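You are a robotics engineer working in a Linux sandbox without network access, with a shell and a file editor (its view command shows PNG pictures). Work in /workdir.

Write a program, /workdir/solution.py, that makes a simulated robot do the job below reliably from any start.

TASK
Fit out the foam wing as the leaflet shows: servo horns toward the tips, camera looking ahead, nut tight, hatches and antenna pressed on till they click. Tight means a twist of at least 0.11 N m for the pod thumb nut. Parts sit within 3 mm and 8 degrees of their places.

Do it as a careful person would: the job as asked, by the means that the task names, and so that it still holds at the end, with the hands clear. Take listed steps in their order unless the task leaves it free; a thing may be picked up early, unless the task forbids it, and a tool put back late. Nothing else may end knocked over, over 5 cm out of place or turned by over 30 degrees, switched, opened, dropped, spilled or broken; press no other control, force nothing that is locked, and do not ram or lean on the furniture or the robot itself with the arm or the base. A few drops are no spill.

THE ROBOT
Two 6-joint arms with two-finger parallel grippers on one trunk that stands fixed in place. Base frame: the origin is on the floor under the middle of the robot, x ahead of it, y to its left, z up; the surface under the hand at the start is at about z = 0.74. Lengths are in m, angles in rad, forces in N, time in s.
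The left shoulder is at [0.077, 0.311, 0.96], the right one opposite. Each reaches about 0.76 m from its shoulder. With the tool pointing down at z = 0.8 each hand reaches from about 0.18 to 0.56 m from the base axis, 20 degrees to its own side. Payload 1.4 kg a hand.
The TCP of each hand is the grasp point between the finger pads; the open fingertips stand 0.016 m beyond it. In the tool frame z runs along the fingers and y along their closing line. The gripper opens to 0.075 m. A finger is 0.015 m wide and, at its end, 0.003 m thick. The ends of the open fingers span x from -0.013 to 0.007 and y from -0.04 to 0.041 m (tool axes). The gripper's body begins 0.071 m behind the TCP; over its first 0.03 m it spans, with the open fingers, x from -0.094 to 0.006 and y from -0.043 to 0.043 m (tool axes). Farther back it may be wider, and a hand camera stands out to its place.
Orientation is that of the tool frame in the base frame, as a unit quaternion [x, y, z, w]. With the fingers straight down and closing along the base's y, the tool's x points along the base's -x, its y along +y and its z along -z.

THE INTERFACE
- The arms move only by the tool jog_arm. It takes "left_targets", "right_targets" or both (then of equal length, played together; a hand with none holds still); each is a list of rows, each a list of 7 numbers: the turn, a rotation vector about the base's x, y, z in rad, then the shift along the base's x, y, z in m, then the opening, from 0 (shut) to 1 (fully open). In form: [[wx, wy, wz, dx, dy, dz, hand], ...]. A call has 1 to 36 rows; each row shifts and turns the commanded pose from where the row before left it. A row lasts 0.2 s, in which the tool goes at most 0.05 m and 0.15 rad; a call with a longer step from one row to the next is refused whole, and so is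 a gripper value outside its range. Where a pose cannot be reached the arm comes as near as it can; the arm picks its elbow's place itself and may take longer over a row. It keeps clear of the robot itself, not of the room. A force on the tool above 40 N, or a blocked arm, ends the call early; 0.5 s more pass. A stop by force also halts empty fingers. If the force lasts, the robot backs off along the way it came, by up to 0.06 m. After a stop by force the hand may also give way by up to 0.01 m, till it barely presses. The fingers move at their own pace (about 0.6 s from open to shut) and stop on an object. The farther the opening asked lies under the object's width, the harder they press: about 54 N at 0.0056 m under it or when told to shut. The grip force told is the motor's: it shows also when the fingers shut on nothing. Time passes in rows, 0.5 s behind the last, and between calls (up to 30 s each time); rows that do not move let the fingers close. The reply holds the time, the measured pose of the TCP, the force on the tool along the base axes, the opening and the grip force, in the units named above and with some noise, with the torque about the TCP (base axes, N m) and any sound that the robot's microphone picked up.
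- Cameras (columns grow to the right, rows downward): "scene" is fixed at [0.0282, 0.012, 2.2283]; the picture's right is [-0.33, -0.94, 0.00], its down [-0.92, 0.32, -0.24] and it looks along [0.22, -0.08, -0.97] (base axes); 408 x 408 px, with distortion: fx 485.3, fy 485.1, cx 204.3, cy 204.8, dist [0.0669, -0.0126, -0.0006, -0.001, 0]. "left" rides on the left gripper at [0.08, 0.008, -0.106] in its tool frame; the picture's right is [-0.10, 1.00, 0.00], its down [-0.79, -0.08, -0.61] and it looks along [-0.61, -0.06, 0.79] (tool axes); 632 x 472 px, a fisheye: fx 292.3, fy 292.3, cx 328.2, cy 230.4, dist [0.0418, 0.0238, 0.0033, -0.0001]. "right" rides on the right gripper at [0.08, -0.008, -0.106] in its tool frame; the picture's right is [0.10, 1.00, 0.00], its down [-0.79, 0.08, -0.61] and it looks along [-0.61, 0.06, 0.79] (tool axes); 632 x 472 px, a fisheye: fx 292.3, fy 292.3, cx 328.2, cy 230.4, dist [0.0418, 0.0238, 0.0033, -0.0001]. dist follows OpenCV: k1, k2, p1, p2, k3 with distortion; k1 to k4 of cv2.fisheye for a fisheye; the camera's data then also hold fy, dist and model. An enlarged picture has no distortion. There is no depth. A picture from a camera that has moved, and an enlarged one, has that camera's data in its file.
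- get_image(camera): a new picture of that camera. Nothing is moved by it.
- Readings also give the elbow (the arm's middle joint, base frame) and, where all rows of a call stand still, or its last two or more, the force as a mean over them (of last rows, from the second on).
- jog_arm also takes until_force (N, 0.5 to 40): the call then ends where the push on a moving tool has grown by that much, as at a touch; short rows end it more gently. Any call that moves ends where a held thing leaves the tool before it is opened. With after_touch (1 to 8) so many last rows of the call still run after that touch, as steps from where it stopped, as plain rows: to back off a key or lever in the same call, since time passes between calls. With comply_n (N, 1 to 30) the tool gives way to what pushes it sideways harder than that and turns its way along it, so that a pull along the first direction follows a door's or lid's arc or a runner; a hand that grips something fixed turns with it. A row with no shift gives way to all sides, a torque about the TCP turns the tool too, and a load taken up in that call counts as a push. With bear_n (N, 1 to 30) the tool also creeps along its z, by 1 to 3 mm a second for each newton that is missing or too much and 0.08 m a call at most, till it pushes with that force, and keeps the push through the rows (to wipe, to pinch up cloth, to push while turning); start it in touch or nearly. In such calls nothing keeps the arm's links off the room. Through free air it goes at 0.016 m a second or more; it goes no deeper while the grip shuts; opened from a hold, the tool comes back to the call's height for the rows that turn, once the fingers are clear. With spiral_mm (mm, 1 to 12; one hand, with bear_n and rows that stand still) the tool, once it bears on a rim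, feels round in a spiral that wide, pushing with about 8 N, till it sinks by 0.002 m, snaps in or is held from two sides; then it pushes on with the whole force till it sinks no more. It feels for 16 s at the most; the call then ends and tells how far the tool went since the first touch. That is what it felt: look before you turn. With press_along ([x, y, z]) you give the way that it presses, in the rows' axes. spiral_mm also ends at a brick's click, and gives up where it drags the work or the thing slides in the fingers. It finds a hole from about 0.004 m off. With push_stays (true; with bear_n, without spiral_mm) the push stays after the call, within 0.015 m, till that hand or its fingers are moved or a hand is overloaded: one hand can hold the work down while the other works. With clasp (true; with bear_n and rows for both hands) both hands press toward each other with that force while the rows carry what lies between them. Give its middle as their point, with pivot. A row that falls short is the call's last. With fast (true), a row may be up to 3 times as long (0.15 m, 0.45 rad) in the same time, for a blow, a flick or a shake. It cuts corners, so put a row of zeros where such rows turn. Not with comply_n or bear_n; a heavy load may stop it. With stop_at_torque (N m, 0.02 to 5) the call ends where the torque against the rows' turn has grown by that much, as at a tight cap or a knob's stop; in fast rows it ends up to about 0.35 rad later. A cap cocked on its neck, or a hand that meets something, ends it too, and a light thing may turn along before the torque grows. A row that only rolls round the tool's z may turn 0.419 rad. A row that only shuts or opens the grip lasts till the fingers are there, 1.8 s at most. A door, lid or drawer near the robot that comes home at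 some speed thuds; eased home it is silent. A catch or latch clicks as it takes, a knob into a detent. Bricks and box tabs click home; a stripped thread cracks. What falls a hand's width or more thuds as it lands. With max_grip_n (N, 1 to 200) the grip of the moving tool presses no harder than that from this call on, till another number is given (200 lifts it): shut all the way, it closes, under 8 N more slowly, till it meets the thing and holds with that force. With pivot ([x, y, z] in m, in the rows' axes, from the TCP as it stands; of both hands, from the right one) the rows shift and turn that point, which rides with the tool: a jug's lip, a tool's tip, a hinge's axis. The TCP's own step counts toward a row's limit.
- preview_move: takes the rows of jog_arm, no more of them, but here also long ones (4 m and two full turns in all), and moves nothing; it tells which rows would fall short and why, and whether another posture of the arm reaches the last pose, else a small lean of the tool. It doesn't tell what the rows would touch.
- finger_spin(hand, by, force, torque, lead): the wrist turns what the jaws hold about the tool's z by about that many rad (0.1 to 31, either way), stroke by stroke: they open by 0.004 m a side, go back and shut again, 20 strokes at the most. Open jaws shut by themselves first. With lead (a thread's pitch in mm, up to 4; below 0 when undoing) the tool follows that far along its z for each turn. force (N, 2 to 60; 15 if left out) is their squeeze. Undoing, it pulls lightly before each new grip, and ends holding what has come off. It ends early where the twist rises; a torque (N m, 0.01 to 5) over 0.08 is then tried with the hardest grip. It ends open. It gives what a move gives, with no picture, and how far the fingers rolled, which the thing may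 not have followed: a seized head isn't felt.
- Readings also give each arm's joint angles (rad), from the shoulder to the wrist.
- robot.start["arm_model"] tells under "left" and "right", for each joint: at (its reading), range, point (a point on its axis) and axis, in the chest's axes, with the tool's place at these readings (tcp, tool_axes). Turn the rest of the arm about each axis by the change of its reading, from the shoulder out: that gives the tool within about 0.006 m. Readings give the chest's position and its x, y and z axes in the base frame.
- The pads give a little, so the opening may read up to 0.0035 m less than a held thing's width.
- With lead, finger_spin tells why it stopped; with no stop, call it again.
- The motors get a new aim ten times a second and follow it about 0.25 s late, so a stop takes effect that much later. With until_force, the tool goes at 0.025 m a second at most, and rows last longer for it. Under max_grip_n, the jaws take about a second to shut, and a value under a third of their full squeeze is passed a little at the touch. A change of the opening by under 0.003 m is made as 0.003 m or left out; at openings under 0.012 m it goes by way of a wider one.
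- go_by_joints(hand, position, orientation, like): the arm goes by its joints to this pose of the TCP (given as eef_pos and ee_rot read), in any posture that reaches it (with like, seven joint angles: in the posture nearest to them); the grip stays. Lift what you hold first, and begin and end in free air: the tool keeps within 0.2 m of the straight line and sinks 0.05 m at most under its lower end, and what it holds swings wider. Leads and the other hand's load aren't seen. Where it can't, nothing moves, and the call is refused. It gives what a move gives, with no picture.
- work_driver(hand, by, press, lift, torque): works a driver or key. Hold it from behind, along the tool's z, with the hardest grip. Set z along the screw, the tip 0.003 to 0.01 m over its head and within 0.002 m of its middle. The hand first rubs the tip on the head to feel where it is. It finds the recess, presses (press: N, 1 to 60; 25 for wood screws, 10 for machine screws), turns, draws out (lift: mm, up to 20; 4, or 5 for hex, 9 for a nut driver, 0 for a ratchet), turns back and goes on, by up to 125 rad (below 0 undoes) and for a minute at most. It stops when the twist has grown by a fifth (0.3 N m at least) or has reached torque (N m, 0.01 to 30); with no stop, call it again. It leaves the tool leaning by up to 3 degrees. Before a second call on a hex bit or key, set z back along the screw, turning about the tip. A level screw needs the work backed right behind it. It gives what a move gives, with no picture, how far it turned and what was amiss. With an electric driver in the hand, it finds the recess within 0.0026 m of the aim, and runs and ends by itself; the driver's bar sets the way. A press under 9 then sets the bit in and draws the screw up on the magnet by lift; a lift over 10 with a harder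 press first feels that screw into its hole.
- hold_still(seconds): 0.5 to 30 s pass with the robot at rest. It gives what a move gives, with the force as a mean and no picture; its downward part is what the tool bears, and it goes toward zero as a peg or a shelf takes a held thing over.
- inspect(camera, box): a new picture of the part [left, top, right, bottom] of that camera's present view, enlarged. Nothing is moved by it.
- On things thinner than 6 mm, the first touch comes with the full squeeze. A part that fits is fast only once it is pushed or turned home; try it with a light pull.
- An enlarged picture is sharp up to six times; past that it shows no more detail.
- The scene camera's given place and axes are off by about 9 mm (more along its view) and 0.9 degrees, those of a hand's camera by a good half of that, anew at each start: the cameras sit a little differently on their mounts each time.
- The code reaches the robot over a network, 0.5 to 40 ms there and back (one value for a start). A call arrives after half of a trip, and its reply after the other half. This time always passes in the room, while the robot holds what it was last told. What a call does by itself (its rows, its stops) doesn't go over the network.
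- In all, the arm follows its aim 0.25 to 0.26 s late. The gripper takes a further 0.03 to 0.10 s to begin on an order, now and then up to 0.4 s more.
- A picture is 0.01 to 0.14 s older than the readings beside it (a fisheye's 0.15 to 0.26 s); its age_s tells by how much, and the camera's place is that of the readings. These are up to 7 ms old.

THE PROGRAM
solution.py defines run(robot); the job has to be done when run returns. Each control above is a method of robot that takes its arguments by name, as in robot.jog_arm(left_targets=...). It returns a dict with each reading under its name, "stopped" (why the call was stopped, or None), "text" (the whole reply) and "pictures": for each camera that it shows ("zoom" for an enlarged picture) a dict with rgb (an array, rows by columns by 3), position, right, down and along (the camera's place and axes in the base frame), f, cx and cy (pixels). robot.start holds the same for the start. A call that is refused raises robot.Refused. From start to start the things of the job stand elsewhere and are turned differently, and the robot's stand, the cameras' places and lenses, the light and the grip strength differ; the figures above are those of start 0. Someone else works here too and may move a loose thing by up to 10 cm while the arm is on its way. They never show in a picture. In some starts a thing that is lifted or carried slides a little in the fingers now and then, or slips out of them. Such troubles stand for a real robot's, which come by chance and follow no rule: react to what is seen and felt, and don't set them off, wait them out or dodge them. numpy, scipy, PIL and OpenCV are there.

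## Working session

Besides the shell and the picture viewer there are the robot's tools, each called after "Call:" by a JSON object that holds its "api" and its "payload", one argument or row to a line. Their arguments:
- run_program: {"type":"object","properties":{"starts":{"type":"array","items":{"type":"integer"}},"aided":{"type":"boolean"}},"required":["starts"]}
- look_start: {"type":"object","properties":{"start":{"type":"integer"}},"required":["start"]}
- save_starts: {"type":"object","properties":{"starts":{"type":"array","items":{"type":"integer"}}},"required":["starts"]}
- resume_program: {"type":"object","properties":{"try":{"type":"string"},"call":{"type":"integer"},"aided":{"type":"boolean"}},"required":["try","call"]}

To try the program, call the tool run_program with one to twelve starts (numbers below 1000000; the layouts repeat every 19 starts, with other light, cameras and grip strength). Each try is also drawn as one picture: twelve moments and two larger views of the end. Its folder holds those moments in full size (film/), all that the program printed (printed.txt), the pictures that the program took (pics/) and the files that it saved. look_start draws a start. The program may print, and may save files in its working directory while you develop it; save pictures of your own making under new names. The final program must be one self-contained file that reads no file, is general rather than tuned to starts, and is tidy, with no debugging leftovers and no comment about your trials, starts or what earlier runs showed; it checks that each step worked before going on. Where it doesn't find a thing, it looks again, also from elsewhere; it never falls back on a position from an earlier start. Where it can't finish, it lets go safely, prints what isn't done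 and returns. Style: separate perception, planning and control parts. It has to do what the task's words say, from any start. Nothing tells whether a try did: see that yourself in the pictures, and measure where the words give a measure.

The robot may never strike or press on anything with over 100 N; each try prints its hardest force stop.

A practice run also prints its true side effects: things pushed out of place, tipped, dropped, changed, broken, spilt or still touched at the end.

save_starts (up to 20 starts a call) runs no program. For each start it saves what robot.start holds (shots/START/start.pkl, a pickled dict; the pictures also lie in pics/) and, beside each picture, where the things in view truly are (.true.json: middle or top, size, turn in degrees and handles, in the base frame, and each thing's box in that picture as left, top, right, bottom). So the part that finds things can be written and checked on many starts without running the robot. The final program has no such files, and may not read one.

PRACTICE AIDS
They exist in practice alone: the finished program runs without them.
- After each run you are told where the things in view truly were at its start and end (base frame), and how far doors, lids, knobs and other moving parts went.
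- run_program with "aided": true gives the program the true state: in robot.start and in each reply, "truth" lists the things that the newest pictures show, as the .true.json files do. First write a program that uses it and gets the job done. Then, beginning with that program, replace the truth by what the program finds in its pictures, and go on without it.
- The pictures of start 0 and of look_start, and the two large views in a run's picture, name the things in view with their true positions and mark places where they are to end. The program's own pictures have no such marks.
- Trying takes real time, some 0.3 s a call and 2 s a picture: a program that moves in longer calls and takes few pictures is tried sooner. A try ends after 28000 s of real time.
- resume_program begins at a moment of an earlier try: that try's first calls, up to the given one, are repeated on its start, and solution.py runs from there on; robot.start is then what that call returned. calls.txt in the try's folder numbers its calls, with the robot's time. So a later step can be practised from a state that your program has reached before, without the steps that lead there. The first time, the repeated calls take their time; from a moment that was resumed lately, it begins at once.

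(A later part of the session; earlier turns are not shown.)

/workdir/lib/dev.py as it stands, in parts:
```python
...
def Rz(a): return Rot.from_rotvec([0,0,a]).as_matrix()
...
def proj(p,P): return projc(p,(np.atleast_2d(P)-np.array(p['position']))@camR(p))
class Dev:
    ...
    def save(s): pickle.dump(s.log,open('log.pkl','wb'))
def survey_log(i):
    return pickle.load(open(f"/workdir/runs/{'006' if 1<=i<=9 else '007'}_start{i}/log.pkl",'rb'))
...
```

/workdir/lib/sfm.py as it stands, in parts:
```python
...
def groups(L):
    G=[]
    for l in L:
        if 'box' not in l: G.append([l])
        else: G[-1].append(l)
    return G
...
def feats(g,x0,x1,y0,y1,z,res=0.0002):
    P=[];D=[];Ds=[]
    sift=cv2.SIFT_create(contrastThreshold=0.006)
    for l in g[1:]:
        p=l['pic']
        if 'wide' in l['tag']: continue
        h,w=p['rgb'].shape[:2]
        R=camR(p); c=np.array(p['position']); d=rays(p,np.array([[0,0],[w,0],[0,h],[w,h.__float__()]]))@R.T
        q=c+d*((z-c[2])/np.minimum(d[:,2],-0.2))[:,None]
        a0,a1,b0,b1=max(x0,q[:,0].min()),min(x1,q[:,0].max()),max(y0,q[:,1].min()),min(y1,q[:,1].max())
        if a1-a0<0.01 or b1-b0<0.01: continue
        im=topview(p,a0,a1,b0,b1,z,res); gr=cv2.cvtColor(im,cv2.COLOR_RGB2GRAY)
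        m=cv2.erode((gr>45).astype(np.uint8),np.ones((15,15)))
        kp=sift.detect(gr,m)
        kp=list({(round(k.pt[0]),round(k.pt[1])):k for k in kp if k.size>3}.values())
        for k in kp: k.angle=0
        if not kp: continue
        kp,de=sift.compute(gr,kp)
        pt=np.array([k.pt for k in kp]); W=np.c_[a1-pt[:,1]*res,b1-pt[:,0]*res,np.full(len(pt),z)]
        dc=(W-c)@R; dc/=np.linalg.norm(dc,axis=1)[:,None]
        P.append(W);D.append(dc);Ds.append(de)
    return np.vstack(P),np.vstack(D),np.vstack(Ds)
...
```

View /workdir/v/a.png

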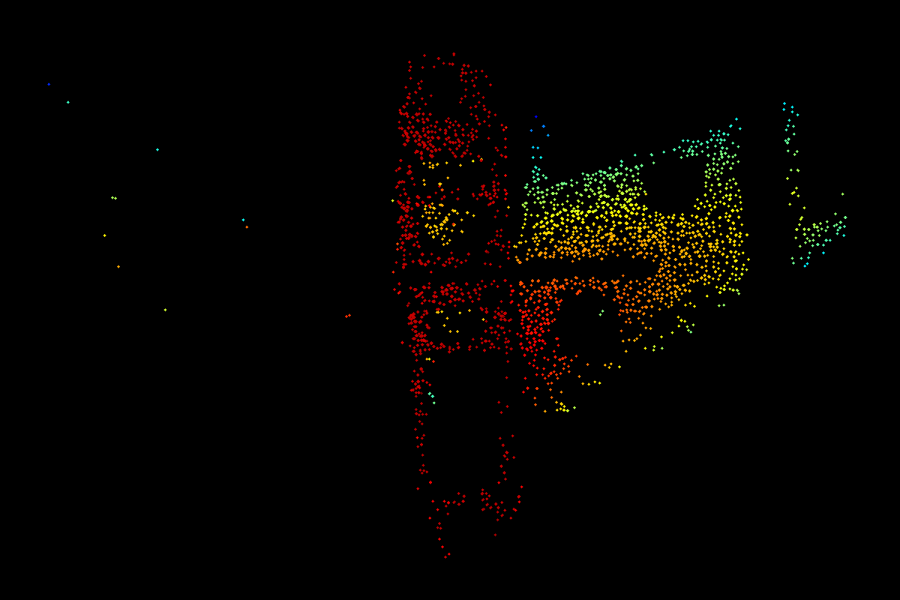

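```bash
cd /workdir; cat >> lib/sfm.py <<'EOF'
def withpose(p,R,C):
    q=dict(p); q['position']=C; q['right'],q['down'],q['along']=R.T; return q
def ortho(pics,x0,x1,y0,y1,zf,res,grid=10):
    xs=np.arange(x1,x0,-res); ys=np.arange(y1,y0,-res); X,Y=np.meshgrid(xs,ys,indexing='ij')
    Z=zf(X,Y) if callable(zf) else np.full(X.shape,zf); out=np.zeros(X.shape+(3,),np.uint8)
    for p in pics:
        u=proj(p,np.c_[X.ravel(),Y.ravel(),Z.ravel()]).astype(np.float32).reshape(*X.shape,2)
        im=cv2.remap(p['rgb'],u[...,0],u[...,1],cv2.INTER_CUBIC); h,w=p['rgb'].shape[:2]
        ok=(u[...,0]>1)&(u[...,1]>1)&(u[...,0]<w-2)&(u[...,1]<h-2); out[ok]=im[ok]
    if grid:
        g=grid/1000
        for x in np.arange(np.ceil(x0/g),np.floor(x1/g)+1)*g:
            r=int(round((x1-x)/res)); cv2.putText(out,str(int(round(x*1000))),(0,r+4),0,0.4,(255,255,0))
            for y in np.arange(np.ceil(y0/g),np.floor(y1/g)+1)*g: cv2.circle(out,(int(round((y1-y)/res)),r),1,(255,0,255),-1)
        for y in np.arange(np.ceil(y0/g),np.floor(y1/g)+1)*g: cv2.putText(out,str(int(round(y*1000))),(int(round((y1-y)/res))-12,12),0,0.4,(255,255,0))
    return out
EOF
cat > t2.py <<'EOF'
import sys; sys.path.insert(0,'lib')
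from sfm import *
from PIL import Image
np.set_printoptions(precision=1,suppress=True,linewidth=200)
L=pickle.load(open('runs/005_start0/log.pkl','rb'))[:71]
G=groups(L); R,C,X=pickle.load(open('wing_sfm2.pkl','rb'))
pic={}
for g,r,c in zip(G,R,C):
    for l in g: pic[l['tag']]=withpose(l['pic'],r,c)
res=0.0002
im=ortho([pic[k] for k in ('right0 wide','right0 nose','right0 bat','right1 tail','right1 mid')],-0.16,0.16,-0.05,0.05,0.001,res,0)
g=cv2.GaussianBlur(im.mean(2),(0,0),2); n,lab,st,ce=cv2.connectedComponentsWithStats(cv2.morphologyEx((g<70).astype(np.uint8),cv2.MORPH_OPEN,np.ones((9,9))))
P=np.array([(0.16-c[1]*res,0.05-c[0]*res) for s,c in zip(st,ce) if 300<s[4]<900 and s[2]<40 and s[3]<45]); print(P*1000)
k=np.polyfit([P[i:i+2,0].mean() for i in range(0,len(P),2)],[P[i:i+2,1].mean() for i in range(0,len(P),2)],1); print(k*1000)
Q=Rz(-np.arctan(k[0])); o=np.array([0,k[1],0])
X=(X-o)@Q.T; C=(C-o)@Q.T; R=Q@R
pickle.dump((R,C,X),open('wing_sfm3.pkl','wb'))
for g,r,c in zip(G,R,C):
    for l in g: pic[l['tag']]=withpose(l['pic'],r,c)
im=ortho([pic[k] for k in ('right0 wide','right0 nose','right0 bat','right1 tail','right1 mid')],-0.16,0.16,-0.05,0.05,0.0,res)
w=(X[:,1]<-0.037); P=X[w]
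def B(x,y):
    y=abs(y); x=x*10;y=y*10; return np.stack([x**i*y**j for i in range(4) for j in range(3) if i+j<4],-1)
ww=np.ones(len(P))
for s in (3,2,1,0.5,0.3): kk=np.linalg.lstsq(B(P[:,0],P[:,1])*ww[:,None],P[:,2]*ww,rcond=None)[0]; ww=1/(1+((B(P[:,0],P[:,1])@kk-P[:,2])*1000/s)**2)
zf=lambda x,y:np.clip(B(x,y)@kk,-0.022,0.001)
print('    ',np.arange(40,230,15.))
for x in np.arange(-70,120,10):
    print(x,np.array([np.median(P[m,2])*1000 if (m:=(abs(P[:,0]*1000-x)<3)&(abs(P[:,1]*1000+y)<5)).any() else np.nan for y in np.arange(40,230,15.)]))
im2=ortho([pic[k] for k in ('right0 wide','right0 vtx','right5 wide','right5 svr','right5 finr','right1 vtx')],-0.16,0.16,-0.235,-0.02,zf,res)
Image.fromarray(np.hstack([im,im2])).save('v/a.png')
EOF
python3 t2.py
```

```text
[[  81.3  -20.9]
 [  79.9   35.9]
 [  79.2   21.9]
 [  28.   -23.8]
 [  25.9   19.3]
 [  -0.5  -25.3]
 [-103.9  -30.3]
 [-106.    12.7]]
[74.1 -2.1]
     [ 40.  55.  70.  85. 100. 115. 130. 145. 160. 175. 190. 205. 220.]
-70 [nan nan nan nan nan nan nan nan nan nan nan nan nan]
-60 [-4.5 -8.5  nan  nan  nan  nan  nan  nan  nan  nan  nan  nan  nan]
-50 [-2.7 -4.2 -8.3  nan  nan  nan  nan  nan  nan  nan  nan  nan  nan]
-40 [-1.9 -3.4 -5.6 -7.7  nan  nan  nan  nan  nan  nan  nan  nan  nan]
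-30 [ -1.7  -2.8   nan   nan  -7.3 -10.4 -14.    nan   nan   nan   nan   nan   nan]
-20 [-2.1 -2.6  nan  nan -6.   nan -9.9  nan  nan  nan  nan  nan  nan]
-10 [ -2.6  -3.    nan -13.7  -5.5  -6.8  -8.9  -9.9 -12.7   nan   nan   nan   nan]
0 [ -3.8  -3.9  -4.3  -5.   -5.5  -6.6  -7.7  -8.7 -10.3   nan   nan   nan   nan]
10 [ -5.    nan  -5.2   nan   nan  -6.8  -7.4  -8.3  -9.5   nan -14.5 -18.2   nan]
20 [ -6.4  -6.8  -6.8  -6.8  -7.1  -7.3  -7.8  -8.5  -8.9   nan -12.  -13.4 -17. ]
30 [ -8.7  -8.4  -8.1  -7.9  -8.4  -8.2  -8.6  -8.8  -9.3   nan -11.7 -12.6 -14.3]
40 [ -9.9  -9.9  -9.9  -9.7  -9.7  -9.3  -9.5  -9.9 -10.    nan -11.3   nan -12.9]
50 [-12.4 -12.1 -11.6 -11.6 -11.2 -10.6   nan -11.1 -11.3   nan -11.5   nan   nan]
60 [-14.1 -13.5 -13.9 -13.5 -13.3   nan   nan -12.9 -13.    nan -13.1   nan   nan]
70 [  nan -16.5   nan   nan -14.9 -15.  -14.4 -14.3 -13.9   nan -14.1   nan   nan]
80 [  nan -19.4   nan   nan   nan   nan -16.3 -16.  -16.3   nan -16.    nan   nan]
90 [  nan -21.9   nan   nan   nan   nan   nan   nan -17.7   nan -18.2   nan   nan]
100 [  nan -25.9   nan   nan   nan   nan   nan   nan   nan   nan   nan   nan   nan]
110 [nan nan nan nan nan nan nan nan nan nan nan nan nan]
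```

View /workdir/v/a.png

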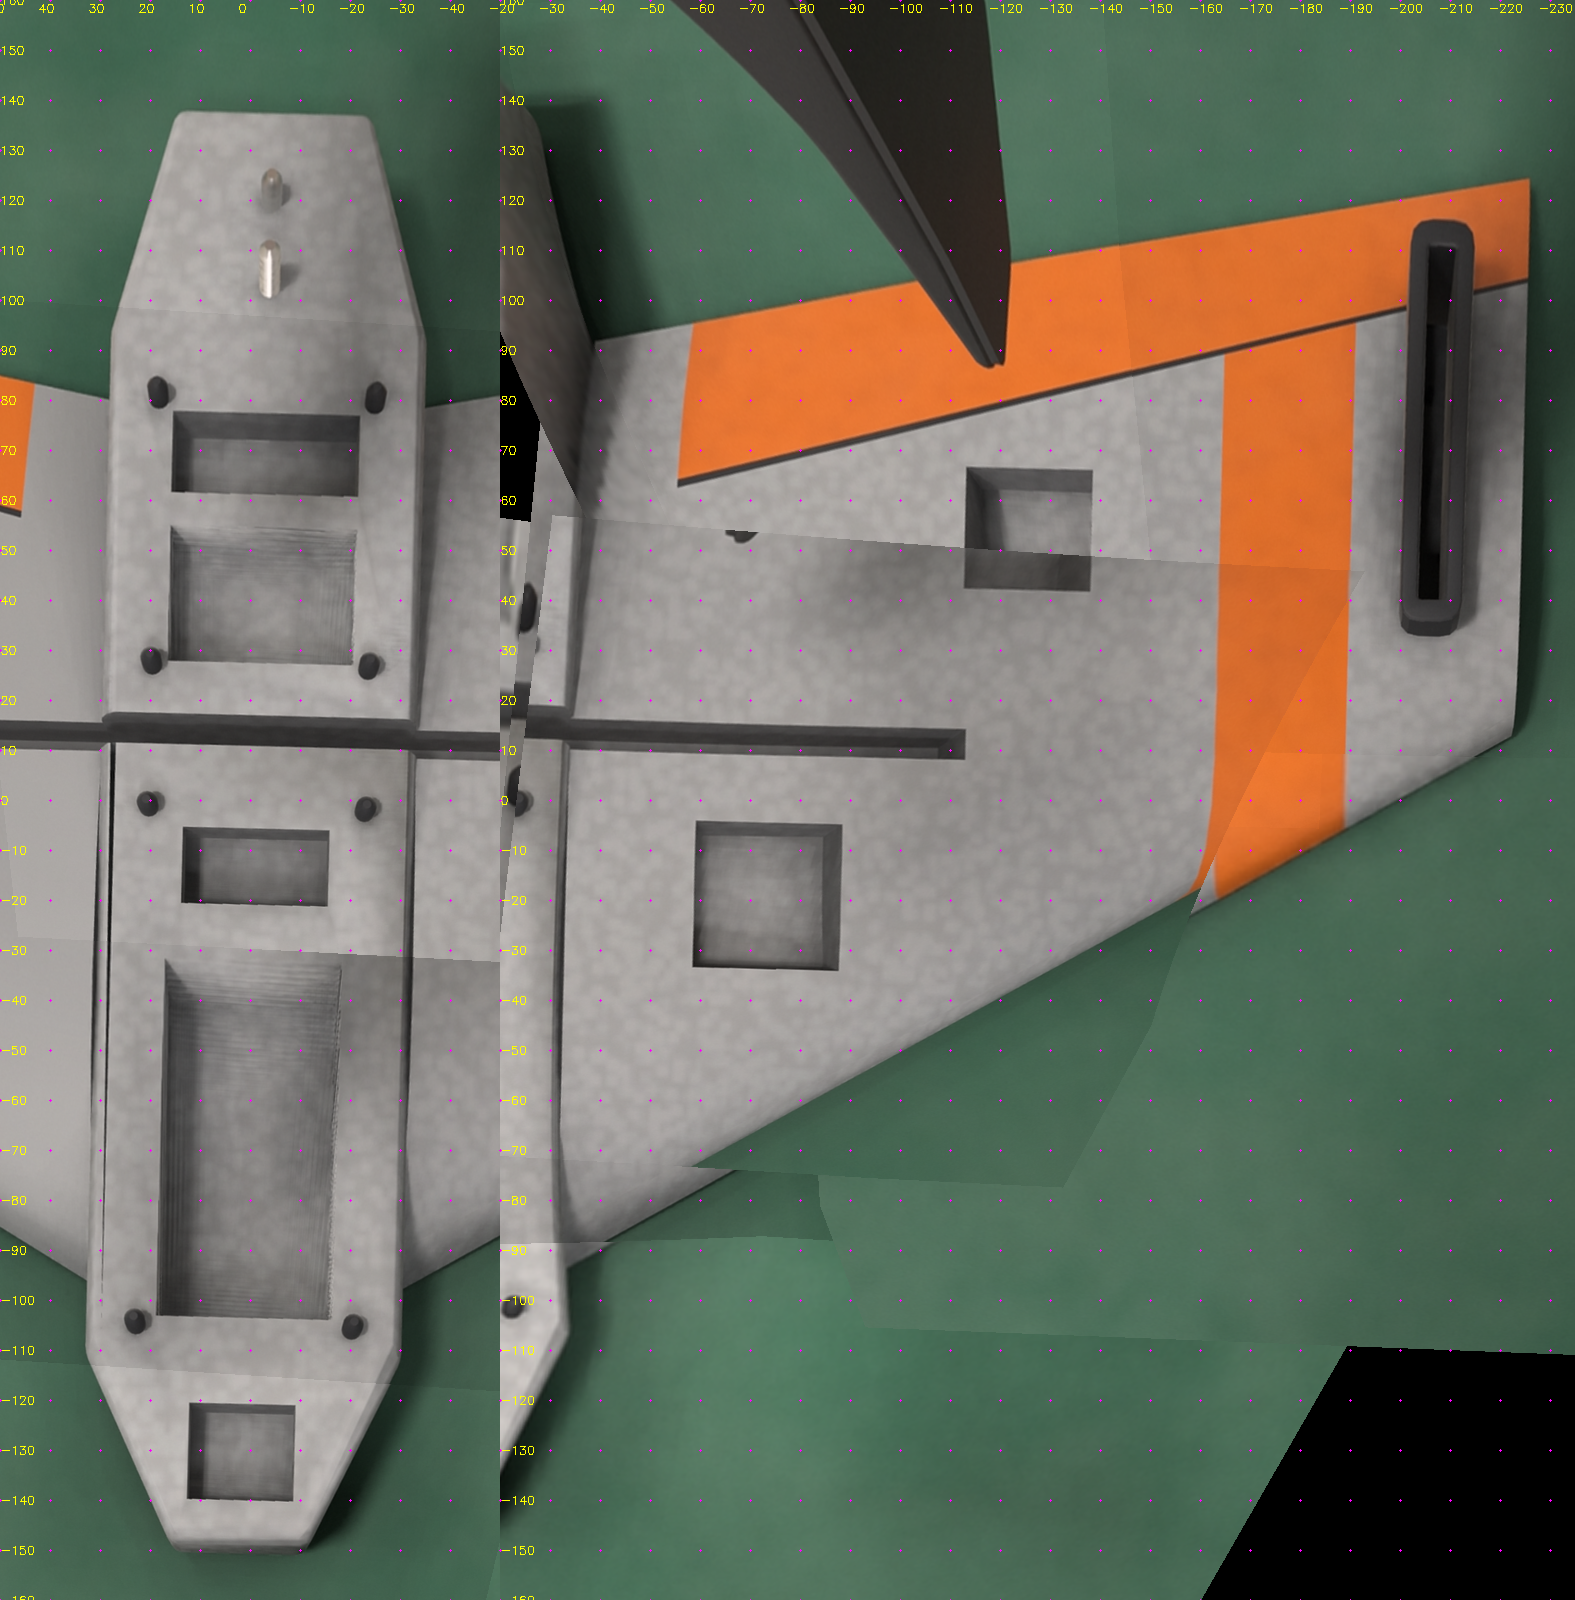

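```bash
cd /workdir
cat > t2.py <<'EOF'
import sys; sys.path.insert(0,'lib')
from sfm import *
np.set_printoptions(precision=2,suppress=True,linewidth=200)
R,C,X=pickle.load(open('wing_sfm3.pkl','rb'))
Q=Rz(0.0236); o=np.array([0,-0.0015,0]); t=np.array([0.0065,0,0])
X=((X-o)@Q.T+t)/1.004; C=((C-o)@Q.T+t)/1.004; R=Q@R
pickle.dump((R,C,X),open('wing_sfm4.pkl','wb'))
P=X[X[:,1]<-0.037]*1000; x,y,z=P[:,0],-P[:,1],P[:,2]
def f(p,v=0):
    le=p[0]+p[1]*y; te=p[2]+p[3]*y; s=np.clip((x-le)/(te-le),1e-4,1)
    n=10*(0.2969*s**.5-0.126*s-0.3516*s*s+0.2843*s**3-0.1015*s**4)
    e=p[4]+p[5]*y+(p[6]+p[7]*y)*n-z
    return e if v else np.r_[e,(p[:4]-[-108,0.6,92,0.195])*[.3,30,.3,30]]
r=least_squares(f,[-108,0.6,92,0.195,-20,0,18,-0.04],loss='cauchy',f_scale=0.2); print(r.x.round(4).tolist(),np.percentile(abs(f(r.x,1)),[50,90]))
F=X[(abs(X[:,1])<0.017)]*1000
for a,b in ((-133,-114),(-96,-26),(-14,0),(35,61),(68,83)):
    m=(F[:,0]>a)&(F[:,0]<b)&(F[:,2]<-2); print(a,b,np.percentile(F[m,2],[10,50,90]) if m.any() else None)
EOF
python3 t2.py
```

```text
[-101.2007, 0.5803, 96.2162, 0.1918, -24.2752, -0.0013, 25.0136, -0.0616] [0.09 0.27]
-133 -114 None
-96 -26 [-15.65 -14.57  -7.54]
-14 0 [-8.72 -8.29 -7.97]
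35 61 [-8.61 -8.04 -7.52]
68 83 [-8.48 -8.06 -7.67]
```

```bash
cd /workdir; cat > t2.py <<'EOF'
import sys; sys.path.insert(0,'lib')
from dev import *
np.set_printoptions(precision=2,suppress=True,linewidth=200)
L=pickle.load(open('runs/004_start0/log.pkl','rb'))
def c(i,x,y,n,o=116):
    v=L[i]['pic']['rgb'][y+o-4:y+o+4,x+o-4:x+o+4].reshape(-1,3).mean(0); l=np.log(v+10); a=(l[0]-l[1])/2**.5; b=(l[0]+l[1]-2*l[2])/6**.5
    print(n,v.round(),'L %.2f sat %.2f hue %.0f'%(l.mean(),np.hypot(a,b),np.degrees(np.arctan2(b,a))))
c(7,180,100,'blue');c(7,210,68,'blue side');c(7,245,160,'label');c(7,300,330,'tray');c(7,20,350,'table');c(2,160,90,'rx');c(9,235,235,'cam');c(9,305,230,'teal');c(10,210,120,'purple');c(5,160,160,'tan');c(3,110,220,'green');c(4,200,225,'red');c(17,160,40,'green side')
k=632/540
for i,x,y,n in ((13,240,200,'pod'),(13,265,345,'gold'),(13,265,295,'pod top'),(37,250,300,'fin'),(46,210,300,'cap'),(46,65,320,'gold'),(46,330,60,'tail'),(46,400,280,'tray R'),(46,400,450,'table R'),(46,60,500,'finger')): c(i,int(x*k),int(y*k),n,0)
c(1,200,120,'batt');c(42,200,200,'nose')
# exposure / white balance through a start: fingers and table in fisheye pictures
for s in (0,2,4,11,17):
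  for h in ('left','right'):
    o=[]
    for l in survey_log(s):
        if l['hand']==h and 'box' not in l:
            im=l['pic']['rgb'].astype(float); g=im[:260].reshape(-1,3); m=(g[:,1]>1.25*g[:,0])&(g[:,1]>g[:,2]); w=(g.min(1)>0.78*g.max(1))&(g.mean(1)>130)
            o.append(np.r_[np.median(g[m],0),np.median(im[400:440,250:380].reshape(-1,3),0),np.median(g[w],0)])
    o=np.array(o); print(s,h,o.mean(0).round(),o.std(0).round())
EOF
python3 t2.py
```

```text
blue [ 45.  77. 145.] L 4.51 sat 0.73 hue -116
blue side [74. 75. 94.] L 4.51 sat 0.17 hue -94
label [206. 163.  46.] L 4.85 sat 1.03 hue 81
tray [150. 136. 114.] L 4.96 sat 0.18 hue 68
table [47. 71. 58.] L 4.22 sat 0.24 hue 179
rx [229. 222. 213.] L 5.44 sat 0.05 hue 66
cam [39. 37. 36.] L 3.86 sat 0.04 hue 39
teal [ 52. 145. 146.] L 4.74 sat 0.75 hue -150
purple [148.  76. 216.] L 4.98 sat 0.70 hue -51
tan [205. 169. 133.] L 5.17 sat 0.29 hue 63
green [ 77. 165.  96.] L 4.76 sat 0.51 hue 166
red [217.  58.  51.] L 4.59 sat 1.03 hue 34
green side [49. 61. 40.] L 4.08 sat 0.25 hue 121
pod [210.  52.  77.] L 4.66 sat 0.93 hue 15
gold [149. 109.  33.] L 4.53 sat 0.98 hue 78
pod top [163.  20.  46.] L 4.19 sat 1.26 hue 10
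fin [189.  95.  41.] L 4.63 sat 0.96 hue 62
cap [223. 212. 200.] L 5.40 sat 0.07 hue 62
gold [161. 123.  51.] L 4.71 sat 0.76 hue 76
tail [51. 49. 51.] L 4.10 sat 0.02 hue -54
tray R [156. 140. 116.] L 4.98 sat 0.20 hue 68
table R [57. 89. 70.] L 4.39 sat 0.27 hue 177
finger [64. 60. 57.] L 4.25 sat 0.08 hue 54
batt [149. 134. 100.] L 4.91 sat 0.27 hue 75
nose [207. 103.  38.] L 4.66 sat 1.07 hue 64
0 left [ 67.  99.  81.  41.  39.  38. 170. 164. 155.] [ 5.  7.  6.  6.  6.  6. 10.  8.  6.]
0 right [ 72. 104.  83.  57.  54.  52. 177. 172. 168.] [ 4.  7.  5.  9.  9.  9. 10. 10. 10.]
2 left [ 65.  98.  81.  43.  41.  40. 166. 161. 154.] [ 7. 11.  9.  8.  7.  7.  9.  9. 10.]
2 right [ 63. 102.  90.  43.  46.  48. 155. 164. 170.] [ 5.  7.  6.  9.  9. 10.  7.  9. 13.]
4 left [ 62.  94.  77.  35.  35.  34. 164. 161. 152.] [5. 8. 7. 5. 5. 5. 5. 5. 7.]
4 right [ 78. 115.  94.  63.  62.  60. 190. 187. 184.] [ 6.  9.  8.  8.  8.  8. 14. 15. 18.]
11 left [ 54.  84.  71.  47.  46.  46. 153. 150. 147.] [10. 14. 12.  7.  7.  8.  6.  6.  7.]
11 right [ 52.  82.  70.  44.  44.  45. 152. 155. 158.] [ 6.  9.  8. 11. 12. 12.  7.  7.  8.]
17 left [ 59.  93.  83.  52.  53.  55. 164. 166. 170.] [ 4.  6.  6.  8.  8.  8. 12. 11. 11.]
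17 right [ 52.  88.  79.  51.  56.  61. 148. 162. 172.] [ 7. 11. 10. 12. 13. 15.  8.  9. 10.]
```

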